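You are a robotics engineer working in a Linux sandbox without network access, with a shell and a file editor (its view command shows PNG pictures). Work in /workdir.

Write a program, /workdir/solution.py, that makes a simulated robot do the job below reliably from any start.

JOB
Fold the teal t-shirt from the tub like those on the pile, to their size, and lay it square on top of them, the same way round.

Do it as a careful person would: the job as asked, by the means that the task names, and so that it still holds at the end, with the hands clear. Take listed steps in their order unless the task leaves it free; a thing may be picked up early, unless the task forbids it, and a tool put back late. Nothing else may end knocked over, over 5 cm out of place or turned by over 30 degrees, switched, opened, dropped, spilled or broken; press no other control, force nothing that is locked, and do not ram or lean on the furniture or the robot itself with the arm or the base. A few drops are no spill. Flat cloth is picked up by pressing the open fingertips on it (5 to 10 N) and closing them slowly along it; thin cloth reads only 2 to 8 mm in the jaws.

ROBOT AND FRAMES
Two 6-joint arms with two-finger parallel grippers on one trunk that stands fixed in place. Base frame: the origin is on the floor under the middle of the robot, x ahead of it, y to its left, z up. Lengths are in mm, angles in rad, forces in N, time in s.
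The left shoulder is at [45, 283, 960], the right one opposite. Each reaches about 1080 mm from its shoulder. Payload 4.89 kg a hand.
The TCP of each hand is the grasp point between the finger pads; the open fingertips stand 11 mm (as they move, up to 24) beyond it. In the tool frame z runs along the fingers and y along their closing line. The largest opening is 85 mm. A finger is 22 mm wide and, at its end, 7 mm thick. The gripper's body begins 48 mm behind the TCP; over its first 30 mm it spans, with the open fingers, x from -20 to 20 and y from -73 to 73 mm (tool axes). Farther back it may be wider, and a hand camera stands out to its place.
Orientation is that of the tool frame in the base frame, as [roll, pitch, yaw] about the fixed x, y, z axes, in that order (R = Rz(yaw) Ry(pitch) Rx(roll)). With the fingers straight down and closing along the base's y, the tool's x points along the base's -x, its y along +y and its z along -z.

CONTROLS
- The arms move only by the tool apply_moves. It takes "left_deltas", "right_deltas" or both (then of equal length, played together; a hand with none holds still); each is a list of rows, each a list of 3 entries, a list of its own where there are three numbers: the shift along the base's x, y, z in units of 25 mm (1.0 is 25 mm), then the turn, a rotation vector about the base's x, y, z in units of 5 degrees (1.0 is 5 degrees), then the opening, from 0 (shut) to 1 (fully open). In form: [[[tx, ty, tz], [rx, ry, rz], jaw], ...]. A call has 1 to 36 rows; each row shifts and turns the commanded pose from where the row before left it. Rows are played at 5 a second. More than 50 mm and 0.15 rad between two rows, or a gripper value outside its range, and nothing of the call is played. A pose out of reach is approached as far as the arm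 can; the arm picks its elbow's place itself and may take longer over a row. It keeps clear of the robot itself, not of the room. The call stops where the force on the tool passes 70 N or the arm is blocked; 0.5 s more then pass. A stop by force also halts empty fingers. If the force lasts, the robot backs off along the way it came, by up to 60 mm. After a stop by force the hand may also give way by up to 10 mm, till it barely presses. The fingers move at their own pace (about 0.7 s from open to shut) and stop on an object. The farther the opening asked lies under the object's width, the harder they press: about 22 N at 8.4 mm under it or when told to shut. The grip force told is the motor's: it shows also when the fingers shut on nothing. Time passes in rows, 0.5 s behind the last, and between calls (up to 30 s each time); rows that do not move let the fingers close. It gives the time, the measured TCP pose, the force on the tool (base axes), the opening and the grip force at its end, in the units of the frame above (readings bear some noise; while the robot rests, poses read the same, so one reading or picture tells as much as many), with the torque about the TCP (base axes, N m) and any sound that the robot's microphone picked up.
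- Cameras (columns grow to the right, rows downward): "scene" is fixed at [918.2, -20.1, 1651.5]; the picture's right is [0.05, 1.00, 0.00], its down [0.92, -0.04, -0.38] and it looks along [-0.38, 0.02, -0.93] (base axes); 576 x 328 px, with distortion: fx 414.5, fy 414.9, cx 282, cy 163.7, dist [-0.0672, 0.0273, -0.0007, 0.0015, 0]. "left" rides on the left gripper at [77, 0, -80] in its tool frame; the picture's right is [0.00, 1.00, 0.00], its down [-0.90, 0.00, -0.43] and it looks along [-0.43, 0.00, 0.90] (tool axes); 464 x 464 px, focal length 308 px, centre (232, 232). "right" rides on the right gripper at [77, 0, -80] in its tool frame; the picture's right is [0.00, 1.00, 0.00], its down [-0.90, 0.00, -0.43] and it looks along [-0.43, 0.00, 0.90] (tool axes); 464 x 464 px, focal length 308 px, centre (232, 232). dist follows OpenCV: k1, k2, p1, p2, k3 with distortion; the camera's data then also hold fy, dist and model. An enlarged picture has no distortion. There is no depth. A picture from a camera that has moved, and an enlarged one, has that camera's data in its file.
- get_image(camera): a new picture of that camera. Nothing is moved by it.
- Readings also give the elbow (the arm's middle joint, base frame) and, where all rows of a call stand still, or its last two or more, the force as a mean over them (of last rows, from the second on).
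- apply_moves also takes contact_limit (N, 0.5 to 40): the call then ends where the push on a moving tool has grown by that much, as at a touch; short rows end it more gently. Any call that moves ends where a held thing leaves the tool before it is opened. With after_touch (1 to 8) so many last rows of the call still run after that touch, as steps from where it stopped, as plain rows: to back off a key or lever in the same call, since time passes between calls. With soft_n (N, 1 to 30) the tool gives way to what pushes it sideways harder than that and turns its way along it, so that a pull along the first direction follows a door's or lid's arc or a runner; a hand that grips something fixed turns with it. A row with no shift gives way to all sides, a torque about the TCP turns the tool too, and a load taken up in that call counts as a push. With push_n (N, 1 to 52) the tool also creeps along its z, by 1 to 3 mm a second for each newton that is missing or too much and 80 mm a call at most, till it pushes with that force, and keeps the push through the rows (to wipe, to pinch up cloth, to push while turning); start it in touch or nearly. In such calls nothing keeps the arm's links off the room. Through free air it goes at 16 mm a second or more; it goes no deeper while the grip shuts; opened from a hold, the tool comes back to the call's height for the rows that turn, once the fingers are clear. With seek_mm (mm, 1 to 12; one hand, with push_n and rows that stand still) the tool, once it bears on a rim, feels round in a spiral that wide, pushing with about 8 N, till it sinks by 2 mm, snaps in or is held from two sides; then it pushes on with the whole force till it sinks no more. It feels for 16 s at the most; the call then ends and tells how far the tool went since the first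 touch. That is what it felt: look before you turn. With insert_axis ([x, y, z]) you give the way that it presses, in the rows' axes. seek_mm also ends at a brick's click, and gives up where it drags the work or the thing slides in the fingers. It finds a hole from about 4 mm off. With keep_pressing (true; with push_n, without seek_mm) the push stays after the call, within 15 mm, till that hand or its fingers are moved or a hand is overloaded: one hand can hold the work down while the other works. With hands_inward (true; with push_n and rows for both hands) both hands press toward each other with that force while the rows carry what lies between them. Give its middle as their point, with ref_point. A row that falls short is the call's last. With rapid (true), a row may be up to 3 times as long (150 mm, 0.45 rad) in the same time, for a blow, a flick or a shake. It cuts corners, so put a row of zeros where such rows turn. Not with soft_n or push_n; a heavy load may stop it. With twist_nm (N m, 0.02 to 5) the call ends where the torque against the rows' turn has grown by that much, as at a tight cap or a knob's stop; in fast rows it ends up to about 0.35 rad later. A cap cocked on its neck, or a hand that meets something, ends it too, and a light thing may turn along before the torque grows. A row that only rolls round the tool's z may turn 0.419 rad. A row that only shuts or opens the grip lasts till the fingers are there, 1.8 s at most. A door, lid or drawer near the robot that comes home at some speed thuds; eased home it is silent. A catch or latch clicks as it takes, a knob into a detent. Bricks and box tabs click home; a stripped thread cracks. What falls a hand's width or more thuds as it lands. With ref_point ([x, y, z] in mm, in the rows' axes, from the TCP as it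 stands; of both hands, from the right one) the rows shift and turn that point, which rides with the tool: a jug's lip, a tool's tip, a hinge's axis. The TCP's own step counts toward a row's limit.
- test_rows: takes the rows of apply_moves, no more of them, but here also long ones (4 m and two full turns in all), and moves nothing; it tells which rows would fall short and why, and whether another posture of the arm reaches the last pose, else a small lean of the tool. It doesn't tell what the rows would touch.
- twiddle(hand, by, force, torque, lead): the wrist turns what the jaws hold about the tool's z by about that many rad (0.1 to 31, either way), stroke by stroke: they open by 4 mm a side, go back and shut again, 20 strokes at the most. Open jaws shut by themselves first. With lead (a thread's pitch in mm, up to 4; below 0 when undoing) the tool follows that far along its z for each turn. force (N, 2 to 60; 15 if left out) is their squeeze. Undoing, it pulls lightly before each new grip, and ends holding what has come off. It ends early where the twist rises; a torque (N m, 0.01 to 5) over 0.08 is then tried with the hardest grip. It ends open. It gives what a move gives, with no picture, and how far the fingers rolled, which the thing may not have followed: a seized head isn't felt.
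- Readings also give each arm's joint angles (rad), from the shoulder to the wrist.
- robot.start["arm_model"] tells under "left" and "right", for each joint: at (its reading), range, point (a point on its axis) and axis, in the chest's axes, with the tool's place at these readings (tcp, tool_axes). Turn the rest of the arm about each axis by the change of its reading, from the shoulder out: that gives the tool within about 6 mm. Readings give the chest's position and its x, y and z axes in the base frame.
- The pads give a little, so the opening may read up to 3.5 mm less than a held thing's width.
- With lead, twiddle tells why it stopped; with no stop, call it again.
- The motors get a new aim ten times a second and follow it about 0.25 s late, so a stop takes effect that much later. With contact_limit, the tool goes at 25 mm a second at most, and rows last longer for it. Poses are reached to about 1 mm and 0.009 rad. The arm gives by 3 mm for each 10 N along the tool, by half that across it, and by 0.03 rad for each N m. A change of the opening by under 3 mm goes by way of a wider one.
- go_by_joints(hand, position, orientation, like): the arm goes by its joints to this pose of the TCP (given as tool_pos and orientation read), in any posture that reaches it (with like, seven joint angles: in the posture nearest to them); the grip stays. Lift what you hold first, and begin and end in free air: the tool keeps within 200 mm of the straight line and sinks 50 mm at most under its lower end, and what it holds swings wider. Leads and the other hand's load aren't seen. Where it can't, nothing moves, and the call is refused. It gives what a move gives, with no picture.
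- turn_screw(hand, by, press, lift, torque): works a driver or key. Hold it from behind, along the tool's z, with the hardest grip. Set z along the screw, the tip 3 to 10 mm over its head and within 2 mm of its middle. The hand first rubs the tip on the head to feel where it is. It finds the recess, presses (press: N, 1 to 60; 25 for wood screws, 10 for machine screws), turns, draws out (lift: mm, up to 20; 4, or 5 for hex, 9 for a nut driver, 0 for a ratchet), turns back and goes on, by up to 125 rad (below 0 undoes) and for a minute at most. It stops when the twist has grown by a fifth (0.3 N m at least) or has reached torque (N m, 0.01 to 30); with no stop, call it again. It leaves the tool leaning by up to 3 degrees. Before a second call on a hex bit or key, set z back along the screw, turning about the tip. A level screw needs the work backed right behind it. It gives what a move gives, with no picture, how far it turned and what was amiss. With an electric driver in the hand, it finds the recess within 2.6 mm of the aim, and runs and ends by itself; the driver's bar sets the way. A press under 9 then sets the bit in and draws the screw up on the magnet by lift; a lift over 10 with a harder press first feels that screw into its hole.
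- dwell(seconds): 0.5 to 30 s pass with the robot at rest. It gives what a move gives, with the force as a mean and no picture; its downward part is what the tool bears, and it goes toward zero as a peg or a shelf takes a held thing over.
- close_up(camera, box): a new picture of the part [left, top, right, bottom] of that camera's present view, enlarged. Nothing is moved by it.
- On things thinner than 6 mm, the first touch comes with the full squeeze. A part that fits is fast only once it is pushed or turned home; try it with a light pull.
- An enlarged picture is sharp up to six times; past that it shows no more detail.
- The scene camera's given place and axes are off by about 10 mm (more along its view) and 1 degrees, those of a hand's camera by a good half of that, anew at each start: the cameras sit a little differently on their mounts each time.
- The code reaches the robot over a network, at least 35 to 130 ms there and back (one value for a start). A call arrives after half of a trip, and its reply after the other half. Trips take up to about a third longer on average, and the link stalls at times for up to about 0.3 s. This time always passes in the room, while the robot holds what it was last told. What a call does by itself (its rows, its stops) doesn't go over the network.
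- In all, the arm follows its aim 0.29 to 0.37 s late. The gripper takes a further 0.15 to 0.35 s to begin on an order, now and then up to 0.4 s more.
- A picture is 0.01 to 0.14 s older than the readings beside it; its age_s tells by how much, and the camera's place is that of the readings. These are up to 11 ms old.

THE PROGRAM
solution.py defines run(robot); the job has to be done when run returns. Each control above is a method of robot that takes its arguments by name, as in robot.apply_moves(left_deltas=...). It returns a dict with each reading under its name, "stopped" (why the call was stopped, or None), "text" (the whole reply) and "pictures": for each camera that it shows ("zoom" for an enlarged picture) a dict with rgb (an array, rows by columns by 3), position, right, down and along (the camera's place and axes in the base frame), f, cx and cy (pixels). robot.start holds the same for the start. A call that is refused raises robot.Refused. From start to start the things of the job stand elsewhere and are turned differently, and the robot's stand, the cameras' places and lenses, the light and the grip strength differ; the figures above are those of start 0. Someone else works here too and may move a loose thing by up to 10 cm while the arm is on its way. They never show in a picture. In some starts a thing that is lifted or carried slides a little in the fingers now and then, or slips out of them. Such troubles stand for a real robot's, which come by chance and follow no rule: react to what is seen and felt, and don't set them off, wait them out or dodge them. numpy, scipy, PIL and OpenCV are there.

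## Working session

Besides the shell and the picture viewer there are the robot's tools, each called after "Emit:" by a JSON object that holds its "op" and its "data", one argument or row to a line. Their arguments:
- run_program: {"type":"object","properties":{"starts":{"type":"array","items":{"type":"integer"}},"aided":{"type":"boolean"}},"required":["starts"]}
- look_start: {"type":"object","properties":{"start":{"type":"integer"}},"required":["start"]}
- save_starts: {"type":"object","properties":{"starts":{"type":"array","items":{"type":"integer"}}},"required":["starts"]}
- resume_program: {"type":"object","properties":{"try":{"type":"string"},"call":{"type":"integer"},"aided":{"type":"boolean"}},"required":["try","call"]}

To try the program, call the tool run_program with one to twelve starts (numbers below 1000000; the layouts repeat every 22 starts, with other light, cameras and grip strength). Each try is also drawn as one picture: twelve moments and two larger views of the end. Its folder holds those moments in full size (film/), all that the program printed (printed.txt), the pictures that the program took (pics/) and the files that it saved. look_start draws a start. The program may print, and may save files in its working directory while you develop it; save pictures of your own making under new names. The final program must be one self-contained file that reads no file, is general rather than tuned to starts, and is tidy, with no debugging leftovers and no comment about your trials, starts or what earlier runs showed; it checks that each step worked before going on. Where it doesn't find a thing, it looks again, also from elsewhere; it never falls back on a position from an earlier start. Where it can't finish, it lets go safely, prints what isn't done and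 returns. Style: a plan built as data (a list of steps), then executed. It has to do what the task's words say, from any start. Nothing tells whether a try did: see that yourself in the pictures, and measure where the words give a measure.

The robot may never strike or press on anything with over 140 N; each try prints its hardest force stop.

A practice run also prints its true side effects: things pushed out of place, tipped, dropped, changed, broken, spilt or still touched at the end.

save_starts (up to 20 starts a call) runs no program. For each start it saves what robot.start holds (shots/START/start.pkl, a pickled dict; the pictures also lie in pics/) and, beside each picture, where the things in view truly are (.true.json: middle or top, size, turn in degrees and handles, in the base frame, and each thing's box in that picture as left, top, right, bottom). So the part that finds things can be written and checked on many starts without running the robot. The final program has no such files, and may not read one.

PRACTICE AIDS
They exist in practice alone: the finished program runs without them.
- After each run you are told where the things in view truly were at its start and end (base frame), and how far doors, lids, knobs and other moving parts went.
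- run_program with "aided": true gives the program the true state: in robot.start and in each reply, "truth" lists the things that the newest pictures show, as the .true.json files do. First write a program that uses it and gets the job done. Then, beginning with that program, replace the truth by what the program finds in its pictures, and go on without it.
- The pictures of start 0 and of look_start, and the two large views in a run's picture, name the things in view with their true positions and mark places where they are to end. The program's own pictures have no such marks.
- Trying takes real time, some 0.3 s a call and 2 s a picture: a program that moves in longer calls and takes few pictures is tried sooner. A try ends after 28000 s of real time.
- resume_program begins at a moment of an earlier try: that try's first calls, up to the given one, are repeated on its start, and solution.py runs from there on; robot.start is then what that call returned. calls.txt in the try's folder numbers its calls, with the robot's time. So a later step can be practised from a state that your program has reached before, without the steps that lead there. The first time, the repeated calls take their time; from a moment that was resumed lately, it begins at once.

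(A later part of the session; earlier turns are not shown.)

```bash
cd /workdir; cat src/b_sight.py src/c_table.py
```

```text
# ---------------------------------------------------------------- pictures

CAMERA_IN_TOOL = np.array([77.0, 0.0, -80.0 - SHUT_TIPS])
CLEAR_RAY = np.array([-0.2, 0.0, 0.98])     # the middle of what the fingers leave free, in tool axes


def look_pose(hand, xy, z, height, yaw):
    """A pose from which the hand's camera, so high over z, has xy in the clear part of its view."""
    for lean in range(-8, 50, 2):
        p = pose(xy, z, wrist_yaw(hand, xy, yaw), heading(yaw) * min(lean, 0) + outward(hand, xy) * max(lean, 0))
        turn = tool_turn(p)
        ray = turn.apply(CLEAR_RAY)
        p[:3] += ray * height / ray[2] - turn.apply(CAMERA_IN_TOOL)
        if in_reach(hand, p):
            break
    return p


class View:
    """A hand camera's picture. mount is the camera's small turn (degrees) and shift on its bracket."""

    def __init__(self, picture, mount):
        self.rgb = np.ascontiguousarray(picture["rgb"])
        self.f, self.middle = picture["f"], np.array([picture["cx"], picture["cy"]]) - 0.5
        self.told_axes = np.stack([picture["right"], picture["down"], picture["along"]], axis=1)
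        self.told_place = np.array(picture["position"], float)
        self.mount = mount
        rows, columns = np.indices(self.rgb.shape[:2]) / len(self.rgb)
        self.clear = ((rows < 0.58) | (abs(columns - 0.5) < 0.22)) & (rows < 0.95)
        self.features = None

    def placed(self, mount):
        return (self.told_place + self.told_axes @ mount[3:],
                self.told_axes @ Rotation.from_rotvec(mount[:3], degrees=True).as_matrix())

    def pixels(self, points):
        place, axes = self.placed(self.mount)
        local = (points - place) @ axes
        return (self.f * local[..., :2] / np.maximum(local[..., 2:], 1e-3) + self.middle).clip(-1e4, 1e4)

    def find_features(self):
        if self.features is None:
            sift = cv2.SIFT_create(1500, contrastThreshold=0.008)
            spots, looks = sift.detectAndCompute(cv2.cvtColor(self.rgb, cv2.COLOR_RGB2GRAY), self.clear.astype(np.uint8))
            pixels = np.array([s.pt for s in spots]).reshape(-1, 2) - 0.25
            self.features = np.c_[(pixels - self.middle) / self.f, np.ones(len(pixels))], looks
        return self.features


def calibrate(views, mount):
    """Fits one camera's mount so that the views' rays meet, and gives the points where they do."""
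    pairs = []
    for i, one in enumerate(views):
        for j, other in enumerate(views[:i]):
            (rays_a, looks_a), (rays_b, looks_b) = one.find_features(), other.find_features()
            if len(rays_a) > 1 and len(rays_b) > 1 and (one.mount is mount or other.mount is mount):
                pairs += [(i, j, *rays_a[best.queryIdx], *rays_b[best.trainIdx])
                          for best, second in cv2.BFMatcher().knnMatch(looks_a, looks_b, k=2)
                          if best.distance < 0.8 * second.distance]
    if len(pairs) < 60:
        raise Trouble("the pictures show too little in common")

    def meet(trial, pairs):
        places, axes = map(np.array, zip(*[v.placed(trial if v.mount is mount else v.mount) for v in views]))
        i, j = pairs[:, :2].astype(int).T
        a, b = np.einsum("nij,nj->ni", axes[i], pairs[:, 2:5]), np.einsum("nij,nj->ni", axes[j], pairs[:, 5:])
        normal, base = np.cross(a, b), places[j] - places[i]
        size = (normal ** 2).sum(axis=1) + 1e-12
        along = (np.cross(base, b) * normal).sum(axis=1) / size
        return (base * normal).sum(axis=1) / np.sqrt(size), places[i] + a * along[:, None]

    pairs = np.array(pairs)
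    miss, points = meet(np.zeros(6), pairs)
    pairs = pairs[(abs(miss) < 25) & (points[:, 2] > 400) & (points[:, 2] < 1000)]
    likely = np.array([0.6, 0.6, 0.6, 5, 5, 5])
    mount[:] = least_squares(lambda m: np.r_[meet(m, pairs)[0], m / likely], np.zeros(6), loss="cauchy", f_scale=1.5).x
    miss, points = meet(mount, pairs)
    return points[abs(miss) < 1.5]


def tint(rgb):
    """Red and blue against green, as logarithms: the same in light and shade."""
    level = np.log(np.asarray(rgb, np.float32) + 3)
    return level[..., [0, 2]] - level[..., [1]]


class Chart:
    """A level plane seen from straight above, in cells of so many mm."""

    def __init__(self, low, high, z, cell):
        self.low, self.cell, self.z = np.array(low, float), cell, z
        self.xy = self.low + cell * np.stack(np.indices(np.ceil((np.array(high) - self.low) / cell).astype(int)), axis=-1)

    def draw(self, view):
        """The view's colours on the plane, and which cells it sees."""
        pixels = view.pixels(np.dstack([self.xy, np.full(self.xy.shape[:2], self.z)])).astype(np.float32)
        rgb = cv2.remap(cv2.GaussianBlur(view.rgb, (0, 0), 0.6), pixels, None, cv2.INTER_LINEAR)
        return rgb, cv2.remap(view.clear.astype(np.uint8), pixels, None, cv2.INTER_NEAREST) > 0

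    def outline(self, mask):
        rings = cv2.findContours(mask.astype(np.uint8), cv2.RETR_EXTERNAL, cv2.CHAIN_APPROX_NONE)[0]
        return self.low + self.cell * max(rings, key=len)[:, 0, ::-1]

    def area(self, mask):
        return mask.sum() * self.cell ** 2

    def value(self, grid, points):
        cells = (np.asarray(points, float) - self.low) / self.cell
        return ndimage.map_coordinates(grid.astype(np.float32), np.moveaxis(np.atleast_2d(cells), -1, 0), order=1)


def disc(radius):
    return cv2.getStructuringElement(cv2.MORPH_ELLIPSE, (2 * radius + 1, 2 * radius + 1))


def opened(mask, radius):
    return cv2.morphologyEx(mask.astype(np.uint8), cv2.MORPH_OPEN, disc(radius)) > 0


def closed(mask, radius):
    return cv2.morphologyEx(mask.astype(np.uint8), cv2.MORPH_CLOSE, disc(radius)) > 0


def largest(mask):
    labels, count = ndimage.label(mask)
    if not count:
        return mask
    return ndimage.binary_fill_holes(labels == 1 + np.argmax(np.bincount(labels.ravel())[1:]))


def hull_of(mask):
    hull = np.zeros(mask.shape, np.uint8)
    if mask.any():
        cv2.fillConvexPoly(hull, cv2.convexHull(np.argwhere(mask)[:, ::-1].astype(np.int32)), 1)
    return hull > 0


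TUB_HEIGHT = 70.0


def is_teal(rgb):
    red, blue = np.moveaxis(tint(rgb), -1, 0)
    return (red < -0.3) & (blue > -0.35) & (blue < 0.2)


def is_red(rgb):
    red, blue = np.moveaxis(tint(rgb), -1, 0)
    return (red > 0.6) & (blue > -0.45)


def warmth(rgb):
    return -np.diff(tint(rgb), axis=-1)[..., 0]


def box_round(outline, way):
    """The rectangle that fits an outline's four sides, with its length about along way."""
    turn = nearest_turn(cv2.minAreaRect(outline.astype(np.float32))[2], bearing(way), 90)
    box = Box(outline.mean(axis=0), heading(turn))
    for _ in range(3):
        local = box.local(outline)
        low, high = np.percentile(local, [3, 97], axis=0)
        local -= (low + high) / 2
        half, places, slopes = (high - low) / 2, np.zeros((2, 2)), []
        for axis in (0, 1):
            for k, sign in enumerate((-1, 1)):
                side = local[(sign * local[:, axis] > half[axis] / 2) & (abs(local[:, 1 - axis]) < 0.8 * half[1 - axis])]
                if len(side) < 5:
                    raise Trouble("an outline has no four sides")
                places[axis, k] = np.median(side[:, axis])
                slopes.append(np.polyfit(side[:, 1 - axis], side[:, axis], 1)[0] * (1 if axis else -1))
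        turn += np.degrees(np.arctan(np.median(slopes)))
        box = Box(box.point(*((low + high) / 2 + places.mean(axis=1))), heading(turn), *(places[:, 1] - places[:, 0]))
    return box


class Table:
    """The table as the first views show it: its height and edges, and about where things are on it."""

    def __init__(self, views, points):
        heights = np.arange(400.0, 1000.0)
        self.z = heights[np.exp(-((points[:, 2:] - heights) / 4) ** 2).sum(axis=0).argmax()]
        self.chart = chart = Chart((100, -600), (1300, 1600), self.z, 5)
        drawn = [chart.draw(v) for v in views]
        seen = np.sum([sees for _, sees in drawn], axis=0)
        colours = np.concatenate([rgb[sees] for rgb, sees in drawn])
        warm = warmth(colours[~is_red(colours)])
        self.wood = np.median(warm[warm > (np.percentile(warm, 10) + np.percentile(warm, 90)) / 2])

        def share(test):
            return np.sum([test(rgb) & sees for rgb, sees in drawn], axis=0) / np.maximum(seen, 1)

        self.bare = share(self.is_wood) > 0.49
        top = largest(opened(self.bare | (share(is_red) > 0.5), 4))
        if chart.area(top) < 3e5:
            raise Trouble("the table was not found")
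        x, y = np.where(top[..., None], chart.xy, np.nan).transpose(2, 0, 1)
        columns, rows = top.sum(axis=0) > 40, top.sum(axis=1) > 40
        self.low = np.array([np.median(np.nanmin(x[:, columns], axis=0)), np.percentile(np.nanmin(y[rows], axis=1), 30)])
        self.high = np.array([np.percentile(np.nanmax(x[:, columns], axis=0), 70), np.median(np.nanmax(y[rows], axis=1))])
        on = self.holds(chart.xy, 5)
        teal, red = on & (share(is_teal) > 0.5), on & (share(is_red) > 0.5)
        pale = on & (share(self.is_pale) > 0.5)
        blobs = {"shirt": largest(opened(teal, 1)), "pile": largest(opened(red, 1)), "tub": largest(opened(pale, 9))}
        self.places = {name: chart.xy[blob].mean(axis=0) for name, blob in blobs.items() if chart.area(blob) > 8000}
        movable = cv2.dilate((blobs["shirt"] | blobs["tub"]).astype(np.uint8), disc(14)) > 0
        self.taken = opened(on & (seen > 0) & ~self.bare & ~movable, 2)

    def is_wood(self, rgb):
        return (warmth(rgb) > self.wood - 0.26) & ~is_red(rgb)

    def is_pale(self, rgb):
        return (warmth(rgb) <= self.wood - 0.26) & (warmth(rgb) > self.wood - 0.72) & ~is_teal(rgb)

    def holds(self, xy, margin=0.0):
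        return ((xy > self.low + margin) & (xy < self.high - margin)).all(axis=-1)


def find_tub(table, view, near, way):
    """The tub's rim, from a view above it."""
    chart = Chart(near - 320, near + 320, table.z + TUB_HEIGHT, 2)
    rgb, sees = chart.draw(view)
    eye = view.placed(view.mount)[0]
    behind = eye[:2] + (chart.xy - eye[:2]) * (eye[2] - table.z) / (eye[2] - chart.z)
    rim = largest(opened(table.is_pale(rgb) & sees & table.holds(behind, 10), 10))
    if chart.area(rim) < 20000:
        raise Trouble("the tub was not found")
    return box_round(chart.outline(rim), way)


def find_pile(table, views, points, near):
    """The pile's top: a box that runs toward the collar, and its height."""
    above = points[(np.linalg.norm(points[:, :2] - near, axis=1) < 90) & (points[:, 2] > table.z + 5), 2]
    if len(above) < 8:
        raise Trouble("the pile's height was not found")
    chart = Chart(near - 260, near + 260, np.median(above), 1.5)
    drawn = [chart.draw(v) for v in views]
    red = np.all([closed(is_red(rgb), 3) | ~sees for rgb, sees in drawn], axis=0) & np.any([s for _, s in drawn], axis=0)
    top = hull_of(largest(closed(opened(red, 1), 16)))
    if chart.area(top) < 20000:
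        raise Trouble("the pile was not found")
    rgb, sees = drawn[-1]
    printed = chart.xy[sees & ndimage.binary_erosion(top, iterations=6) & (tint(rgb)[..., 0] < 0.4)]
    if len(printed) < 50:
        raise Trouble("the print on the pile was not found")
    return box_round(chart.outline(top), chart.xy[top].mean(axis=0) - printed.mean(axis=0)), chart.z
```

```bash
cd /workdir; cat src/d_cloth.py src/e_job.py
```

```text
BODY_WIDTH = 345.0          # a t-shirt's width at the hem


class Cloth:
    """The teal shirt as one view shows it."""

    def __init__(self, view, near, z):
        self.chart = chart = Chart(near - 480, near + 480, z, 2)
        self.rgb, sees = chart.draw(view)
        teal = opened(is_teal(self.rgb) & sees, 1)
        self.mask = largest(closed(teal, 4))
        self.area = chart.area(self.mask)
        self.found = self.area > 6000
        if self.found:
            self.whole = not (cv2.dilate(self.mask.astype(np.uint8), disc(3)).astype(bool) & ~sees).any()
            self.outline = chart.outline(self.mask)
            self.points = chart.xy[::2, ::2][self.mask[::2, ::2]]
            self.middle = self.points.mean(axis=0)
            badge = largest(opened(self.mask & (tint(self.rgb)[..., 0] > -0.2), 2))
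            self.badge = chart.xy[badge].mean(axis=0) if chart.area(badge) > 1500 else None

    def tip(self, end, depth=30.0):
        """Where to pinch the tip of the cloth at a point of its outline, and the yaw to do it with."""
        distance = np.linalg.norm(self.points - end, axis=1)
        return self.points[distance < depth].mean(axis=0), bearing(self.points[distance < 2 * depth].mean(axis=0) - end)

    def end_toward(self, way):
        return self.outline[np.argmax(self.outline @ way)]

    def ends_of(self, line, inset):
        """The two points of a line that lie so far inside the cloth's outline."""
        along, across = line.local(self.points).T
        on = along[abs(across) < 5]
        if len(on) < 20:
            raise Trouble("a fold line misses the shirt")
        return line.point(on.min() - 2 + inset), line.point(on.max() + 2 - inset)


def line_through(points, way):
    """The line that fits points, running about along way, and how far they stray from it."""
    if len(points) < 10:
        raise Trouble("an edge of the shirt was not found")
    dx, dy, x, y = cv2.fitLine(points.astype(np.float32), cv2.DIST_HUBER, 3, 0.01, 0.01).ravel()
    line = Box((x, y), np.array([dx, dy]) * np.sign(way @ (dx, dy)))
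    return line, np.percentile(abs(line.local(points)[:, 1]), 92)


class Body:
    """The shirt's body, found by its square lower end. frame starts at the hem and runs to the
    collar; a side is 1 for the frame's left and -1 for its right."""

    def __init__(self, cloth):
        best = (-np.inf,)
        for turn in range(0, 360, 3):
            along, across = Box(cloth.middle, heading(turn)).local(cloth.points).T
            hem = np.percentile(along, 0.7) - 2
            lower = along < hem + 190
            right, left = np.percentile(across[lower], [0.7, 99.3]) + [-2, 2]
            fill = lower.sum() * 16 / (190 * (left - right))
            misfit = max(0, abs((left - right) / BODY_WIDTH - 0.96) - 0.07)
            best = max(best, (fill - misfit, turn, hem, (left + right) / 2, left - right))
        self.score, turn, hem, middle, width = best
        self.frame = frame = Box(Box(cloth.middle, heading(turn)).point(hem, middle), heading(turn), 0, width)
        self.cloth = cloth
        self.along, self.across = frame.local(cloth.outline).T
        frame.length = self.along.max()

    def corner(self, side):
        return self.cloth.outline[np.argmax(np.where(self.along < 130, side * self.across - self.along, -np.inf))]

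    def cuff(self, side):
        upper = self.along > self.frame.length / 2
        return self.cloth.outline[np.argmax(np.where(upper, side * self.across + 0.4 * self.along, -np.inf))]

    def edge(self, side, upto=220):
        picked = (self.along > 35) & (self.along < upto) & (side * self.across > 0)
        return line_through(self.cloth.outline[picked], self.frame.way)

    def hem(self, side):
        picked = (self.along < 70) & (side * self.across > -70) & (side * self.across < self.frame.width / 2 - 35)
        return line_through(self.cloth.outline[picked], -side * left_of(self.frame.way))

    def flaws(self, side):
        """How far one side is from lying flat: its edges, the corner between them and its sleeve."""
        (edge, bends), (hem, waves) = self.edge(side), self.hem(side)
        cuff = self.cuff(side)
        return [bends / 6, waves / 6, abs(edge.way @ hem.way) / 0.17,
                np.hypot(edge.local(self.corner(side))[1], hem.local(self.corner(side))[1]) / 14,
                30 / max(1, side * edge.local(cuff)[1]), 425 / self.frame.length]

    def centre_line(self, side):
        """The line from the middle of the hem through the print, from the side that lies flat."""
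        edge, hem = self.edge(side)[0], self.hem(side)[0]
        start = hem.point(abs(edge.local(hem.middle)[1]) * -1 + BODY_WIDTH / 2)
        return Box(start, self.cloth.badge - start, self.frame.length)


# ---------------------------------------------------------------- routes for held cloth

def carried(spots, stations):
    """Takes the hands along as one. A station: their middle, their turn so far, their height, their lean."""
    middle = np.mean([p[:2] for p in spots.values()], axis=0)
    return {h: [pose(Box(xy, heading(turn)).point(*(p[:2] - middle)), z, p[3] + turn, lean) for xy, turn, z, lean in stations]
            for h, p in spots.items()}


def joined(*routes):
    return {h: [p for route in routes for p in np.atleast_2d(route[h])] for h in routes[0]}


def hung_and_laid(spots, z, end, way, line, depth, rise=150.0):
    """Lifts cloth till it hangs, turns the line from the right hand to the left to a bearing and
    lays the cloth out along way, so that the middle between the hands comes down at end."""
    middle = (spots[LEFT][:2] + spots[RIGHT][:2]) / 2
    turn = nearest_turn(line - bearing(spots[LEFT] - spots[RIGHT]), 0)
    start = end - (depth + 15) * way
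    return carried(spots, [(middle, 0, z + rise, (0, 0)), ((middle + start) / 2, turn / 2, z + (rise + depth) / 2 + 20, (0, 0)),
                           (start, turn, z + depth + 20, (0, 0)), (end - (depth / 2 + 20) * way, turn, z + depth / 2 + 10, -15 * way),
                           (end - 35 * way, turn, z + 40, -28 * way), (end, turn, z + 17, -30 * way)])


def turned_over(spots, z, crease, drop):
    """Takes held cloth over a crease, whose way is the way that the flap goes."""
    return {h: [pose(p[:2] - crease.way * crease.local(p[:2])[0] * share, z + max(drop, -crease.local(p[:2])[0] * height),
                     p[3], crease.way * lean)
                for share, height, lean in ((0.5, 0.5, 10), (1, 0.8, 0), (1.5, 0.65, -15), (2, 0, -28))]
            for h, p in spots.items()}


def towed(packet, goal, grip, z, top):
    """Draws a packet by one point of its border, so that it trails behind and ends on the goal."""
    lever = np.hypot(*grip) + (packet.length ** 2 + packet.width ** 2) / 12 / np.hypot(*grip)
    ends = [box.point(*grip) for box in (packet, goal)]
    first, last = unit(ends[0] - packet.middle), unit(ends[1] - goal.middle)
    start, end = ends[0] - lever * first, ends[1] - lever * last
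    guides = np.array([start, start + 190 * first, end - 250 * last, end])
    t = np.linspace(0, 1, 13)[:, None]
    places = np.hstack([(1 - t) ** 3, 3 * t * (1 - t) ** 2, 3 * t * t * (1 - t), t ** 3]) @ guides
    turns = np.unwrap(bearing(np.hstack([(1 - t) ** 2, 2 * t * (1 - t), t * t]) @ np.diff(guides, axis=0)), period=360)
    places += lever * heading(turns)
    heights = np.interp(goal.distance(places), (70, 200), (top + 26, z + 24))
    heights[[0, -1]] = z, top + 16
    return [pose(xy, height, turn, -20 * heading(turn)) for xy, height, turn in zip(places, heights, turns)]


# ---------------------------------------------------------------- the job

SURVEY = [((620, 0), -90), ((620, 650), -90), ((560, 400), 0), ((620, 300), 90), ((620, 1000), 90)]
SURVEY_LEVEL, SURVEY_HEIGHT = 750.0, 650.0
WORK_BEARING = -5.0         # the shirt is laid along this line, which both arms can follow


class Job:
    def __init__(self, robot):
        self.robot, self.arms = robot, Arms(robot)
        self.mounts = {LEFT: np.zeros(6), RIGHT: np.zeros(6)}
        self.holding = set()
        self.standby = pose((430, min(self.arms.at(RIGHT)[1], -330)), 1100, 0)

    # ------------------------------------------------------------ looking

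    def go(self, paths, pace=CARRY, **options):
        stopped = self.arms.move(paths, pace, **options)
        if stopped and "contact_limit" not in options:
            raise Trouble(stopped)
        for hand in self.holding:
            if self.arms.width(hand) < 0.9:
                raise Trouble(f"the {hand} hand lost the cloth")

    def look(self, xy, z, height, yaw, hand=LEFT):
        """Takes a picture from above a point, with the right hand out of the way if it is free."""
        paths = {hand: [look_pose(hand, xy, z, height, yaw)]}
        if hand == LEFT and RIGHT not in self.holding:
            paths[RIGHT] = [self.standby]
        self.go(paths, BRISK, jaw={hand: 1.0})
        return View(self.robot.get_image(camera=hand)["pictures"][hand], self.mounts[hand])

    def see_shirt(self, near=None, thickness=4.0, height=620.0, yaw=WORK_BEARING, hand=LEFT):
        near = self.work.point(-60) if near is None else near
        z = self.table.z + thickness
        cloth = Cloth(self.look(near, z, height, yaw, hand), near, z)
        if not cloth.found:
            raise Trouble("the shirt is not in view")
        return cloth

    def survey(self):
        arms = self.arms
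        self.go({RIGHT: [self.standby], LEFT: [pose(arms.at(LEFT), 1180, 0)]}, BRISK, jaw={LEFT: 1, RIGHT: 1})
        views = [self.look(xy, SURVEY_LEVEL, SURVEY_HEIGHT, yaw) for xy, yaw in SURVEY]
        table = Table(views, calibrate(views, self.mounts[LEFT]))
        self.work = Box((max(table.low[0] + 270, 520, 520 + 0.2 * table.low[1]), table.low[1] + 275), heading(WORK_BEARING))
        self.standby = pose((430, table.low[1] - 260), table.z + 340, 30)
        near = table.places["pile"]
        close = [self.look(near, table.z + 40, 400, bearing(outward(LEFT, near)) + turn) for turn in (75, -75)]
        points = calibrate(views + close, self.mounts[LEFT])
        self.table = table = Table(views, points)
        self.pile, self.pile_z = find_pile(table, close, points, near)
        arms.floor, arms.wall, arms.blocks["pile"] = table.z, table.high[0], (self.pile, self.pile_z)
        between = (table.places["shirt"] + table.places["tub"]) / 2
        others = [self.look(between, table.z, 450, yaw, RIGHT) for yaw in (100, -10)]
        calibrate(views + others, self.mounts[RIGHT])

    # ------------------------------------------------------------ the tub

    def see_tub(self, near, turn):
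        view = self.look(near, self.table.z + TUB_HEIGHT, 420, bearing(outward(LEFT, near)))
        tub = find_tub(self.table, view, near, heading(turn))
        if tub.width > tub.length:
            tub = Box(tub.middle, heading(nearest_turn(bearing(tub.way) + 90, turn, 180)), tub.width, tub.length)
        return tub, Cloth(view, near, self.table.z + 20)

    def slide_tub(self, tub, cloth, routes):
        """Takes the tub by a long wall and slides it along the handiest route of middles and bearings."""
        z, options = self.table.z + TUB_HEIGHT - 44, []
        for route in routes:
            boxes = [tub] + [Box(middle, heading(turn), tub.length, tub.width) for middle, turn in route]
            turns = [bearing(b.way) for b in boxes]
            yaw = wrist_yaw(LEFT, route[0][0], (turns[0] + turns[-1]) / 2, 180) - (turns[0] + turns[-1]) / 2
            for along, across in product((0, -45, 45), (tub.width / 2 - 3, 3 - tub.width / 2)):
                path = [pose(b.point(along, across), z, yaw + turn) for b, turn in zip(boxes, turns)]
                stretch = Posture(LEFT, path).stretch
                spare = min(0.97 - stretch.max(), stretch.min() - 0.24, 0.02)
                crowded = cloth.found and np.linalg.norm(cloth.points - path[0][:2], axis=1).min() < 55
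                cost = crowded - spare + abs(along) * 1e-4 + abs(turns[-1] - turns[0]) * 1e-5 + path[-1][0] * 1e-5
                options.append((cost, path, boxes[-1]))
        _, path, end = min(options, key=lambda o: o[0])
        self.arms.blocks.pop("tub", None)
        self.go({LEFT: [raised(path[0], 120), raised(path[0], 55)]}, BRISK, jaw={LEFT: 0.55})
        self.go({LEFT: path[:1]}, GENTLE, exact=True, contact_limit=8)
        self.arms.set_jaws({LEFT: 0})
        self.go({LEFT: path[1:]}, 40, exact=True)
        self.go({LEFT: [raised(self.arms.at(LEFT), 100)]}, release={LEFT: 0.4})
        self.arms.blocks["tub"] = end, self.table.z + TUB_HEIGHT
        return bearing(end.way)

    def park_tub(self):
        table = self.table
        self.tub_home, cloth = self.see_tub(table.places["tub"], 0)
        tub = self.tub_home
        x = min(table.high[0] - tub.width / 2 - 25, 910 + tub.width / 2)
        beside = table.chart.xy[table.taken & (table.chart.xy[..., 0] > x - tub.width / 2 - 20)][:, 1]
        y = min(table.low[1] + 750, *beside[beside > table.low[1] + 450]) - tub.length / 2 - 30
        self.tub_bend, self.tub_park = np.array([tub.middle[0] + 80, y - 50]), np.array([x, y])
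        routes = [[(self.tub_bend, turn / 2), (self.tub_park - (60, 0), turn), (self.tub_park, turn)] for turn in (-90, 90)]
        self.tub_turn = self.slide_tub(tub, cloth, routes)

    def return_tub(self):
        tub, cloth = self.see_tub(self.tub_park, self.tub_turn)
        self.slide_tub(tub, cloth, [[(self.tub_park - (60, 0), self.tub_turn), (self.tub_bend, self.tub_turn / 2),
                                     (self.tub_home.middle, bearing(self.tub_home.way))]])

    # ------------------------------------------------------------ handling cloth

    def spot(self, xy, yaw, lean=(0.0, 0.0)):
        return pose(xy, self.table.z, yaw, lean)

    def pinch(self, routes, opening=0.5):
        """Pinches the cloth at the start of the handiest route and gives the rest of that route."""
        arms, route = self.arms, self.arms.plan(routes)
        self.go({h: [raised(path[0], 140), raised(path[0], 55)] for h, path in route.items()}, BRISK,
                jaw={h: opening for h in route})
        empty = list(route)
        for attempt in range(3):
            above = {h: [route[h][0] - np.r_[9 * tool_turn(route[h][0]).apply(UP), 0, 0, 0]] for h in empty}
            self.go(above, exact=True, release={h: min(1.0, opening + 0.12 * attempt) for h in empty if attempt})
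            jaws = [arms.jaw[empty[0]]] + list(np.linspace(arms.jaw[empty[0]], 0, 5)) + [0]
            arms.play({h: [STILL + [float(j)] for j in jaws] for h in empty}, push_n=7 + attempt)
            empty = [h for h in empty if arms.width(h) < 1.7]
            if not empty:
                self.holding |= set(route)
                return {h: path[1:] for h, path in route.items()}
        raise Trouble(f"the {empty[0]} hand pinched no cloth")

    def let_go(self, away=(0.0, 0.0), hands=HANDS):
        """Opens the hands and draws them off the cloth, first along it and then up."""
        hands = [h for h in hands if h in self.holding]
        self.holding -= set(hands)
        aside = {h: self.arms.at(h) + np.r_[away, 6, 0, 0, 0] for h in hands}
        self.go({h: [p, raised(p, 110)] for h, p in aside.items()}, release={h: 0.4 for h in hands})

    def work_cloth(self, routes, away, pace=40):
        self.go(self.pinch(routes), pace)
        self.let_go(away)

    def trail(self):
        """Lets the shirt hang from the left hand and draws it out along the table; gives the line."""
        z = self.table.z
        start = np.array([max(self.table.low[0] + 230, 500), self.table.low[1] + 100])
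        end = start + (110, 530)
        yaw = wrist_yaw(LEFT, end, bearing(end - start), 180)
        self.go({LEFT: [raised(self.arms.at(LEFT), 200), pose(start, z + 530, yaw),
                        pose(start + 0.95 * (end - start), z + 50, yaw), pose(end, z + 14, yaw)]})
        return start, end

    def spread(self, span, depth, shift=0.0):
        """Lifts the shirt with both hands, pulls the held edge straight and lays it out away from the robot."""
        arms, work, z = self.arms, self.work, self.table.z
        spots = {h: arms.at(h) for h in HANDS}
        yaws = {h: nearest_turn(WORK_BEARING + 90, p[3].clip(-120, 120), 180) for h, p in spots.items()}

        def hold(along, height, half):
            return {h: pose(work.point(along, shift + s * half + max(0, half - 215)), z + height, yaws[h],
                            -s * (25 + height / 30) * left_of(work.way)) for h, s in SIDE.items()}

        last = min(215, depth - 210)
        first = last - depth - 25
        start = hold(first, depth + 25, span / 2)
        turn = nearest_turn(WORK_BEARING + 90 - bearing(spots[LEFT] - spots[RIGHT]), 0)
        middle = (spots[LEFT] + spots[RIGHT])[:2] / 2
        lift = carried(spots, [((middle + work.point(first, shift)) / 2, turn / 2, z + 90 + depth / 2, (0, 0))])
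        for h in HANDS:
            lift[h][0][3:] = (spots[h] + start[h])[3:] / 2
        self.go({h: [raised(spots[h], 150), lift[h][0], start[h]] for h in HANDS})
        reach = (min(520, span + 190) - span) / 2
        self.go({h: [arms.at(h) + np.r_[s * reach * left_of(work.way), 0, 0, 0, 0]] for h, s in SIDE.items()}, 12, contact_limit=3)
        span = np.linalg.norm((arms.at(LEFT) - arms.at(RIGHT))[:3]) - 14
        self.go(joined(hold(first + 20, depth + 5, span / 2), hold(last - 30, 55, span / 2), hold(last, 14, span / 2)))
        self.let_go()

    def pinch_tips(self, cloth, *choices):
        """Pinches tips of the cloth; each choice gives hands and their points of its outline."""
        self.pinch([{h: [self.spot(*cloth.tip(end))] for h, end in choice.items()} for choice in choices])

    def spread_by(self, cloth, choices, depth, shift=0.0):
        self.pinch_tips(cloth, *choices)
        self.spread(np.linalg.norm((self.arms.at(LEFT) - self.arms.at(RIGHT))[:2]) - 35, depth, shift)

    def shake_out(self):
        """Hangs the shirt by its lowest tip twice over and lays it out between the last two tips."""
        cloth = self.see_shirt(self.table.places["shirt"], height=480)
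        self.pinch_tips(cloth, {LEFT: cloth.end_toward(heading(-150))})
        start, end = self.trail()
        self.let_go()
        cloth = self.see_shirt((start + end) / 2)
        self.pinch_tips(cloth, {LEFT: cloth.end_toward(start - end)})
        start, end = self.trail()
        cloth = self.see_shirt(end + unit(start - end) * 440, height=430, yaw=bearing(end - start), hand=RIGHT)
        self.pinch_tips(cloth, {RIGHT: cloth.end_toward(start - end)})
        self.spread(np.linalg.norm((self.arms.at(LEFT) - self.arms.at(RIGHT))[:2]) - 40, 380)
```

```bash
cd /workdir; cat src/x_fold.py src/dev.py; cat mk.sh; cat dry.py
```

```text
VAR={1:('A1',1,'V1'),3:('A1',1,'V3'),13:('A1',1,'V1'),19:('A2',1,'V1'),20:('A2',1,'V2'),
     0:('B',-1,'V1'),7:('B',-1,'V1'),9:('B',-1,'V3'),12:('B',-1,'V1'),5:('B',0,'V2'),8:('B',0,'V2'),21:('B',0,'V2')}
def tell(b,c):
    try: fl=[np.round(b.flaws(s),2).tolist() for s in(1,-1)]
    except Trouble as e: fl=e
    log('BODY score',round(b.score,2),'W',round(b.frame.width),'L',round(b.frame.length),'way',round(bearing(b.frame.way)),'area',round(c.area),'badge',c.badge is not None and np.round(b.frame.local(c.badge)).tolist(),fl)
def run(robot):
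    k=which(robot); robot=Spy(robot); j=Job(robot); log(k,VAR[k])
    try: experiment(j,k,*VAR[k])
    except Exception: log(traceback.format_exc())
def arrange(j,want,cuffs):
    W=j.work; L=left_of(W.way)
    c=j.see_shirt(); apex=c.end_toward(-W.way); far={s:c.end_toward(W.way*.5+s*L) for s in(1,-1)}
    keep=-1
    if cuffs and c.badge is not None: keep=min(far,key=lambda s:np.linalg.norm(far[s]-c.badge))
    log('STAGE apex keep',keep)
    j.spread_by(c,[{LEFT:far[1],RIGHT:apex} if keep==1 else {LEFT:apex,RIGHT:far[-1]}],440)
    for n in range(6):
        c=j.see_shirt(); b=Body(c); tell(b,c); F=b.frame
        if b.score<.7: raise Trouble('messy')
        collar=int(np.sign(F.way@L))
        if abs(F.way@L)>.7:
            near=collar
            if want in(0,collar):
                if c.badge is not None and max(b.flaws(near))<1.2+.1*n and c.area>135000: return b,near
                p=[b.corner(near),b.cuff(near)][::collar]
                log('STAGE flip'); j.spread_by(c,[{RIGHT:p[0],LEFT:p[1]}],455,-50*collar)
            else:
                p=[(b.corner if collar==1 else b.cuff)(s) for s in(1,-1)]
                log('STAGE end'); j.spread_by(c,[{RIGHT:p[0],LEFT:p[1]},{RIGHT:p[1],LEFT:p[0]}],450)
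        else:
            right=-int(np.sign(F.way@W.way)); ch=[]
            for col in(1,-1):
                if want in(0,col):
                    p=[b.corner(right),b.cuff(right)][::col]; ch.append({RIGHT:p[0],LEFT:p[1]})
            log('STAGE side'); j.spread_by(c,ch,455,-50*want)
    raise Trouble('not arranged')
def by_y(j,a,b):
    a,b=sorted((a,b),key=lambda p:p[1]); return {RIGHT:a,LEFT:b}
def both(a,b): return [{LEFT:a,RIGHT:b},{LEFT:b,RIGHT:a}]
def long_edge(j,c,way,toward):
    F=Box(c.middle,way); al,ac=F.local(c.outline).T; s=np.sign(left_of(way)@toward)
    e,r=line_through(c.outline[(al>al.min()+50)&(al<al.max()-70)&(s*ac>0)],way); log('edge stray',round(r,1),'bearing',round(bearing(e.way)))
    return e,s
def experiment(j,k,method,want,tow):
    j.survey(); j.park_tub(); T=j.table; W=j.work; z=T.z; P=j.pile; L=left_of(W.way); half=P.width/2
    log('mounts',j.mounts,T.z,T.low,'pile',P.length,P.width,bearing(P.way),j.pile_z)
    log('STAGE shake'); j.shake_out()
    b,near=arrange(j,want,want==-1 or k==5); c=b.cloth; F=b.centre_line(near); collar=near; ax=bearing(F.way)
    log('centre line',F.middle,ax)
    ridge=lambda c,line:by_y(j,*[j.spot(xy,bearing(line.way)) for xy in c.ends_of(line,17)])
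    log('STAGE first fold',method)
    if method=='B':
        sp=ridge(c,Box(F.point(0,near*half),F.way))
        j.work_cloth([joined(sp,hung_and_laid(sp,z,W.point(-130),-W.way,WORK_BEARING+90,355))],-30*W.way)
        c=j.see_shirt(); e,s=long_edge(j,c,L*collar,-W.way); out=-s*left_of(e.way)
        log('STAGE second fold')
        sp=ridge(c,Box(e.middle+out*(P.width-2),e.way)); m=(sp[LEFT]+sp[RIGHT])[:2]/2
        st=[(m+out*d,0,z+h,-out*l) for d,h,l in((-45,80,0),(-115,165,0),(-95,125,10),(-25,45,26),(6,19,30))]
        j.work_cloth([joined(sp,carried(sp,st))],30*out)
    else:
        if method=='A1':
            sp=by_y(j,*[j.spot(*c.tip(e)) for e in(b.corner(near),b.cuff(near))]); loc={h:F.local(p[:2]) for h,p in sp.items()}
            G=Box(W.point(-10,-235*collar),L*collar); fin={h:G.point(q[0],-q[1]) for h,q in loc.items()}; line=bearing(fin[LEFT]-fin[RIGHT])
            r=hung_and_laid(sp,z,(fin[LEFT]+fin[RIGHT])/2,heading(line-90),line,455)
            r2=turned_over({h:p[-1] for h,p in r.items()},z,Box(W.point(-10+half+4),-W.way),16)
            j.work_cloth([joined(sp,r,r2)],-30*W.way)
        else:
            sp=ridge(c,Box(F.point(0,near*half),F.way))
            j.work_cloth([joined(sp,hung_and_laid(sp,z,W.point(half),W.way,WORK_BEARING+90,355))],30*W.way)
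        c=j.see_shirt(); e,s=long_edge(j,c,L*collar,W.way); inn=s*left_of(e.way)
        log('STAGE second fold')
        G=Box(c.middle,e.way); al,ac=G.local(c.outline).T
        ends=[c.outline[np.argmax(np.where(al<al.min()+130,-s*ac-al,-1e9))],c.outline[np.argmax(np.where(al>0,-s*ac+.4*al,-1e9))]]
        sp=by_y(j,*[j.spot(*c.tip(q),15*inn) for q in ends])
        j.work_cloth([joined(sp,turned_over(sp,z,Box(e.middle-inn*(P.width+4),inn),20))],30*inn,32)
    c=j.see_shirt(W.point(-40),8,520); S=box_round(c.outline,L*collar); al,ac=S.local(c.outline).T; top=np.percentile(al,97)
    log('STAGE half fold; strip',round(S.length),round(S.width),round(bearing(S.way)),'top',top)
    if method=='B':
        a,b2=[j.spot(S.point(top-P.length+4,s*(S.width/2-18)),bearing(S.way)+90) for s in(1,-1)]; R=[]
        for sp in both(a,b2):
            d=bearing(sp[LEFT]-sp[RIGHT])
            if want==0:
                way=-heading(bearing(P.way)/2); end=np.array([max(T.low[0]+140,400),T.low[1]+200])
            else: way=-S.way; end=W.point(-30,0)
            turn=nearest_turn(bearing(-way)-bearing(S.way),0)
            if want==0 and abs(nearest_turn(d+turn-90,0))>90: continue
            R.append(joined(sp,hung_and_laid(sp,z,end,way,d+turn,235,250)))
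        j.work_cloth(R,30*way,36); near=end-way*110; pw=-way
    else:
        a,b2=[j.spot(c.ends_of(Box(S.point(0,s*(S.width/2-24)),S.way),18)[1],bearing(S.way),-15*S.way) for s in(1,-1)]
        cr=Box(S.point(top-P.length+4),-S.way)
        j.work_cloth([joined(sp,turned_over(sp,z,cr,24)) for sp in both(a,b2)],-30*S.way,36); near=cr.point(110); pw=-S.way
    c=j.see_shirt(near,15,430); B=box_round(c.outline,pw); log('STAGE tow',tow,'packet',round(B.length),round(B.width),round(bearing(B.way)),B.middle)
    corner=B.local(c.end_toward(left_of(B.way)-B.way))
    grip={'V1':B.local(c.tip(B.point(*corner),42)[0]),'V2':np.array([0,B.width/2-18]),'V3':np.array([18-B.length/2,0])}[tow]
    j.work_cloth([{LEFT:towed(B,P,grip,z,j.pile_z)}],25*unit(P.point(*grip)-P.middle),30)
    for n in range(2):
        c=j.see_shirt(P.middle,j.pile_z-z+12,400,bearing(outward(LEFT,P.middle))); B=box_round(c.outline,P.way); turn=nearest_turn(bearing(P.way)-bearing(B.way),0)
        log('RESULT',round(B.length),round(B.width),np.round(P.local(B.middle)),round(-turn,1))
        if n: break
        if k%2:
            log('STAGE press'); yaw=wrist_yaw(LEFT,B.middle,bearing(B.way),90); p=pose(B.middle,j.pile_z+22,yaw); err=P.middle-B.middle
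            j.go({LEFT:[raised(p,100),p]},jaw={LEFT:1}); j.arms.play({LEFT:[STILL+[1.]]*3},push_n=8,keep_pressing=True)
            j.arms.move({LEFT:[j.arms.at(LEFT)+np.r_[err,0,np.clip(turn,-25,25),0,0]]},10,exact=True,push_n=8)
            j.go({LEFT:[raised(j.arms.at(LEFT),100)]})
        else:
            log('STAGE pull'); cs=[np.array([a*B.length/2,b*B.width/2]) for a in(1,-1) for b in(1,-1)]
            q=max(cs,key=lambda q:(P.point(*q)-B.point(*q))@unit(B.point(*q)-B.middle)); xy,yaw=c.tip(c.end_toward(B.point(*q)-B.middle),42)
            d=P.point(*B.local(xy))-xy; log('corner',q,d); p=pose(xy,j.pile_z+4,yaw); e=pose(xy+d,j.pile_z+14,yaw+turn)
            j.work_cloth([{LEFT:[p,raised(p,12),e]}],20*unit(xy-B.middle),15)
    j.return_tub()

# ---------------------------------------------------------------- development only
import time, pickle, traceback
T0=time.time()
def log(*a):
    with open('log.txt','a') as f: print(*a,file=f)
class Spy:
    def __init__(s,robot):
        s.r=robot; s.start=robot.start; s.Refused=robot.Refused; s.n=0; s.truth=robot.start.get('truth')
    def shirt(s):
        for t in s.truth or []:
            if 'shirt' in t['name']: return t
    def tub(s):
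        for t in s.truth or []:
            if 'tub' in t['name']: return t
    def sb(s):
        t=s.shirt()
        return '' if t is None else str((np.array(t['own_corners']+[t['neck']],int).tolist(),int(t['top_z']),t['lies_open'])).replace(' ','')
    def apply_moves(s,**kw):
        r=s.r.apply_moves(**kw); s.n+=1; s.truth=r.get('truth') or s.truth
        hs=[h for h in('left','right') if h+'_deltas' in kw]
        extra=[l[:150] for l in r['text'].split('\n')[1:] if ': [' not in l and '_width' not in l and 'grasp_f' not in l and not l.startswith('t: ')]
        log(f"#{s.n} t={r['t']} real={time.time()-T0:.0f} n={len(kw[hs[0]+'_deltas'])}",*[k for k in kw if 'deltas' not in k and k!='rapid'],*[f"{h[0]}={np.round(r[h+'_tool_pos']).astype(int).tolist()} F={np.round(r[h+'_force']).astype(int).tolist()} w={r[h+'_width']}".replace(', ',',') for h in hs],(r['stopped'] or '')[:60],*extra,s.sb())
        return r
    def get_image(s,camera):
        r=s.r.get_image(camera=camera); s.n+=1; s.truth=r.get('truth') or s.truth; log(f'#{s.n} pic {camera}'); return r
    def close_up(s,camera,box):
        r=s.r.close_up(camera=camera,box=box); s.n+=1; s.truth=r.get('truth') or s.truth; log(f'#{s.n} zoom {camera}'); return r
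POS={0: [589.8, 225.3, 1105.8], 1: [602.6, 201.7, 1040.3], 2: [536.4, 163.0, 1105.2], 3: [628.3, 174.5, 1070.3], 4: [594.2, 372.1, 1064.0], 5: [494.7, 430.7, 1089.5], 6: [622.2, 210.0, 1104.7], 7: [577.0, 420.2, 1087.1], 8: [570.7, 548.6, 1089.4], 9: [570.9, 311.9, 1012.9], 10: [639.9, 365.2, 1043.6], 11: [557.5, 318.2, 1062.0], 12: [488.9, 488.7, 1046.4], 13: [584.3, 327.6, 1095.8], 14: [506.2, 332.2, 1028.2], 15: [509.2, 234.2, 1095.6], 16: [652.2, 300.2, 1031.6], 17: [542.2, 142.6, 1069.4], 18: [511.4, 230.0, 1107.8], 19: [557.8, 54.7, 1069.7], 20: [532.6, 174.7, 1103.3], 21: [526.3, 323.5, 1019.4], 22: [673.8, 333.4, 1078.9], 23: [611.2, 199.0, 1024.4]}
def which(robot): return min(POS,key=lambda k:np.linalg.norm(np.array(POS[k])-robot.start['left_tool_pos']))
#!/bin/bash
cd /workdir/src; cat "$@" > ../solution.py
"""kinematic stand-in with drawn pictures, to catch slips of the pen and reach problems before a real try"""
import sys,os,importlib.util,numpy as np,pickle,json,glob,cv2,inspect
from scipy.spatial.transform import Rotation as Rot
import lib; from viz import loadpic
sp=importlib.util.spec_from_file_location('s','solution.py'); S=importlib.util.module_from_spec(sp); sp.loader.exec_module(S)
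import t_opt
TB=pickle.load(open('tb.pkl','rb'))
H=[(0,172),(270,160),(262,192),(340,245),(425,135),(467,55),(452,0)]
TEE=np.array(H+[(a,-b) for a,b in H[::-1]],float)-(233,0)
def rect(l,w): return np.array([(-l,-w),(l,-w),(l,w),(-l,w)])/2
class Fake:
    class Refused(Exception): pass
    def __init__(s,k,script):
        s.k=k; s.script=script
        s.start=pickle.load(open(f'shots/{k}/start.pkl','rb')); s.st=dict(s.start); s.st['text']='t'; s.n=0; s.calls=0
        P=[loadpic(f) for f in sorted(glob.glob(f'runs/010_start{k}/pics/*_left.png'))[1:]]; s.P=P[:5]+[P[5],P[7]]+P[-2:]
        s.tub=S.Box(*TB[k]['tub'],240,190); s.shape=None; s.minsep=1e9
    def apply_moves(s,**kw):
        s.calls+=1; bad=set(); tr={}; LK={}; clr=99; wall=99
        for h in('left','right'):
            rows=kw.get(h+'_deltas')
            p=np.array(s.st[h+'_tool_pos'],float);R=Rot.from_euler('xyz',s.st[h+'_orientation']);m=3 if kw.get('rapid') else 1
            tr[h]=[p-R.apply([0,0,240])]
            LK[h]=[t_opt.links2(h,p,R.as_matrix())]
            if rows is None: continue
            assert 1<=len(rows)<=36; json.dumps(rows)
            if kw.get('contact_limit',9)<=3 and len(kw)>2: rows=rows[:len(rows)//3]
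            q0=lib.ik(h,p,R.as_matrix()); tr[h]=[]; LK[h]=[]
            for d,w,j in rows:
                assert np.linalg.norm(d)*25<=50*m and np.radians(np.linalg.norm(w)*5)<=.15*m and 0<=j<=1,(d,w,j)
                p+=np.array(d)*25;R=Rot.from_rotvec(np.array(w)*5,degrees=True)*R; tr[h].append(p-R.apply([0,0,240]))
                r=lib.ik(h,p,R.as_matrix())
                LK[h].append(t_opt.links2(h,p,R.as_matrix())); wall=min(wall,TB[s.k]['high'][0]-(LK[h][-1][0][:,0]+LK[h][-1][1]).max())
                clr=min(clr,(p+R.apply([77,0,-85]))[2]-28-740,(p+R.apply([[a,b,-48] for a in(-20,20) for b in(-73,73)]))[:,2].min()-740)
                if r is None: bad.add((h,'none')); continue
                q,st=r
                for nm,c in dict(stretch=st>.99,q4=q[3]>2.8,q5=not -1.1<q[4]<4.7,q6=not .3<q[5]<2.84,q7=abs(q[6])>3.0 or (q0 and abs(q[6]-q0[0][6])>2),q2=not -1.6<q[1]<1.9,low=p[2]<752,near=p[0]<230).items():
                    if c: bad.add((h,nm))
                q0=r
            if kw.get('push_n'): p[2]-=6
            s.st[h+'_tool_pos']=p.tolist();s.st[h+'_orientation']=R.as_euler('xyz').tolist();s.st[h+'_width']=max(4,j*85);n=len(rows)
        sep=np.linalg.norm(np.array(tr['left'])-np.array(tr['right']),axis=1).min()
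        g=min(t_opt.gap2(LK['left'][min(i,len(LK['left'])-1)],LK['right'][min(i,len(LK['right'])-1)]) for i in range(n))
        if g<35: bad.add(('gap',round(g)))
        if clr<15: bad.add(('table',round(clr)))
        if wall<50: bad.add(('wall',round(wall)))
        if bad: print(s.k,'call',s.calls,s.stage[:14],[f.function for f in inspect.stack()[1:8] if f.function not in('play','move','go','experiment','apply_moves','run','<module>')],bad,np.round(s.st['left_tool_pos']),np.round(s.st['right_tool_pos']))
        s.st['t']=round(s.st['t']+n*.2+.7+(1.8 if kw.get('push_n') else 0),1); return dict(s.st)
    def get_image(s,camera):
        s.n+=1
        if s.n<=len(s.P): return {'pictures':{camera:s.P[s.n-1]}}
        p=np.array(s.st[camera+'_tool_pos']);R=Rot.from_euler('xyz',s.st[camera+'_orientation'])
        c=dict(position=p+R.apply([77,0,-80]),right=R.apply([0,1,0]),down=R.apply([-.903,0,-.429]),along=R.apply([-.429,0,.903]),f=308.2,cx=232.,cy=232.)
        im=np.zeros((464,464,3),np.uint8); im[:]=(160,128,88)
        for xy,z,col in s.script(s,[f for f in inspect.stack()[1:12]]):
            cv2.fillPoly(im,[(np.nan_to_num(lib.project(c,np.c_[xy,np.full(len(xy),z)]))*8).astype(np.int32)],col,cv2.LINE_AA,3)
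        c['rgb']=im; return {'pictures':{camera:c}}
TEAL=(60,140,135)
def put(B,xy): return np.array([B.point(*q) for q in xy])
def script(s,stack):
    j=[f.frame.f_locals['self'] for f in stack if isinstance(f.frame.f_locals.get('self'),S.Job)][0]; W=j.work; T=j.table
    if any(f.function=='see_tub' for f in stack):
        if hasattr(j,'tub_park'): s.tub=S.Box(j.tub_park,(0,1),240,190)
        return [(put(s.tub,rect(240,190)),810,(230,230,230))]
    s.i=getattr(s,'i',-1)+1; L=S.left_of(W.way); st=s.stage; m,want,tow=S.VAR[s.k]; WH=(230,230,220)
    line=S.Box((max(T.low[0]+230,500)+60,T.low[1]+385),(110,530)); lz=np.array([(-240,0),(-100,60),(245,10),(245,-10),(-100,-60)])
    def tee(way,mid,up,lo=-999,hi=999):
        F=S.Box(mid,way); t=TEE.copy(); t[:,1]=t[:,1].clip(lo,hi)
        return [(put(F,t),744,TEAL)]+[(put(S.Box(F.point(97),way),rect(60,60)),744,WH)]*up
    if s.i<3: return [([put(S.Box(TB[s.k]['shirt'],(1,1)),rect(200,150)),put(line,lz),put(line,lz)][s.i],744,TEAL)]
    if st.startswith('shake'): return [(put(W,np.array([(175,260),(175,-220),(-140,20)])),744,TEAL),(put(S.Box(W.point(30,80),W.way),rect(60,60)),744,WH)]
    if st=='apex keep -1': s.col=1; return tee(S.heading(97),W.point(0,50),0)
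    if st=='apex keep 1' or st=='end': return tee(W.way,W.point(0),0)
    if st=='side': s.col=want or 1; return tee(S.heading(-5+s.col*102),W.point(0),s.k%2)
    if st=='flip': return tee(S.heading(-5+s.col*102),W.point(0),1)
    c=s.col
    if st.startswith('first fold B'): return tee(L*c,W.point(-29),1,*((-999,101) if c==1 else (-101,999)))
    if st.startswith('first fold A'): return tee(L*c,W.point(-10),0,*((-101,999) if c==1 else (-999,101)))
    if st=='second fold': return tee(L*c,W.point(-25),0,-101,101)
    if st.startswith('half'):
        if want==0: B=S.Box((max(T.low[0]+140,400)+113,T.low[1]+200),S.heading(S.bearing(j.pile.way)/2))
        else: B=S.Box(W.point(-25,-110),-L)
        return [(put(B,rect(227,202)),755,TEAL)]
    return [(put(S.Box(j.pile.point(12,-15),S.heading(S.bearing(j.pile.way)+8)),rect(225,200)),788,TEAL)]
if __name__=='__main__':
  import time
  if os.path.exists('log.txt'): os.remove('log.txt')
  lg=S.log
  for k in map(int,sys.argv[1:]):
    f=Fake(k,script); f.stage=''
    def log(*a):
        t=' '.join(map(str,a)); lg(*a)
        if t.startswith('STAGE'): f.stage=t[6:]
        if 'Traceback' in t: print(t[-500:])
    S.log=log
    pl=S.Arms.plan
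    def plan(a,routes):
        t=time.time(); r=pl(a,routes); lg('plan %.1fs'%(time.time()-t),'strain',a.strain(a.paired(r)).round(0).tolist())
        for h,p in r.items(): lg('   ',h[0],*[str(np.round(q).astype(int).tolist()).replace(' ','') for q in p])
        return r
    S.Arms.plan=plan; t=time.time(); S.run(f); S.Arms.plan=pl; print(k,'t',f.st['t'],'pics',f.n,'cpu',round(time.time()-t))
```

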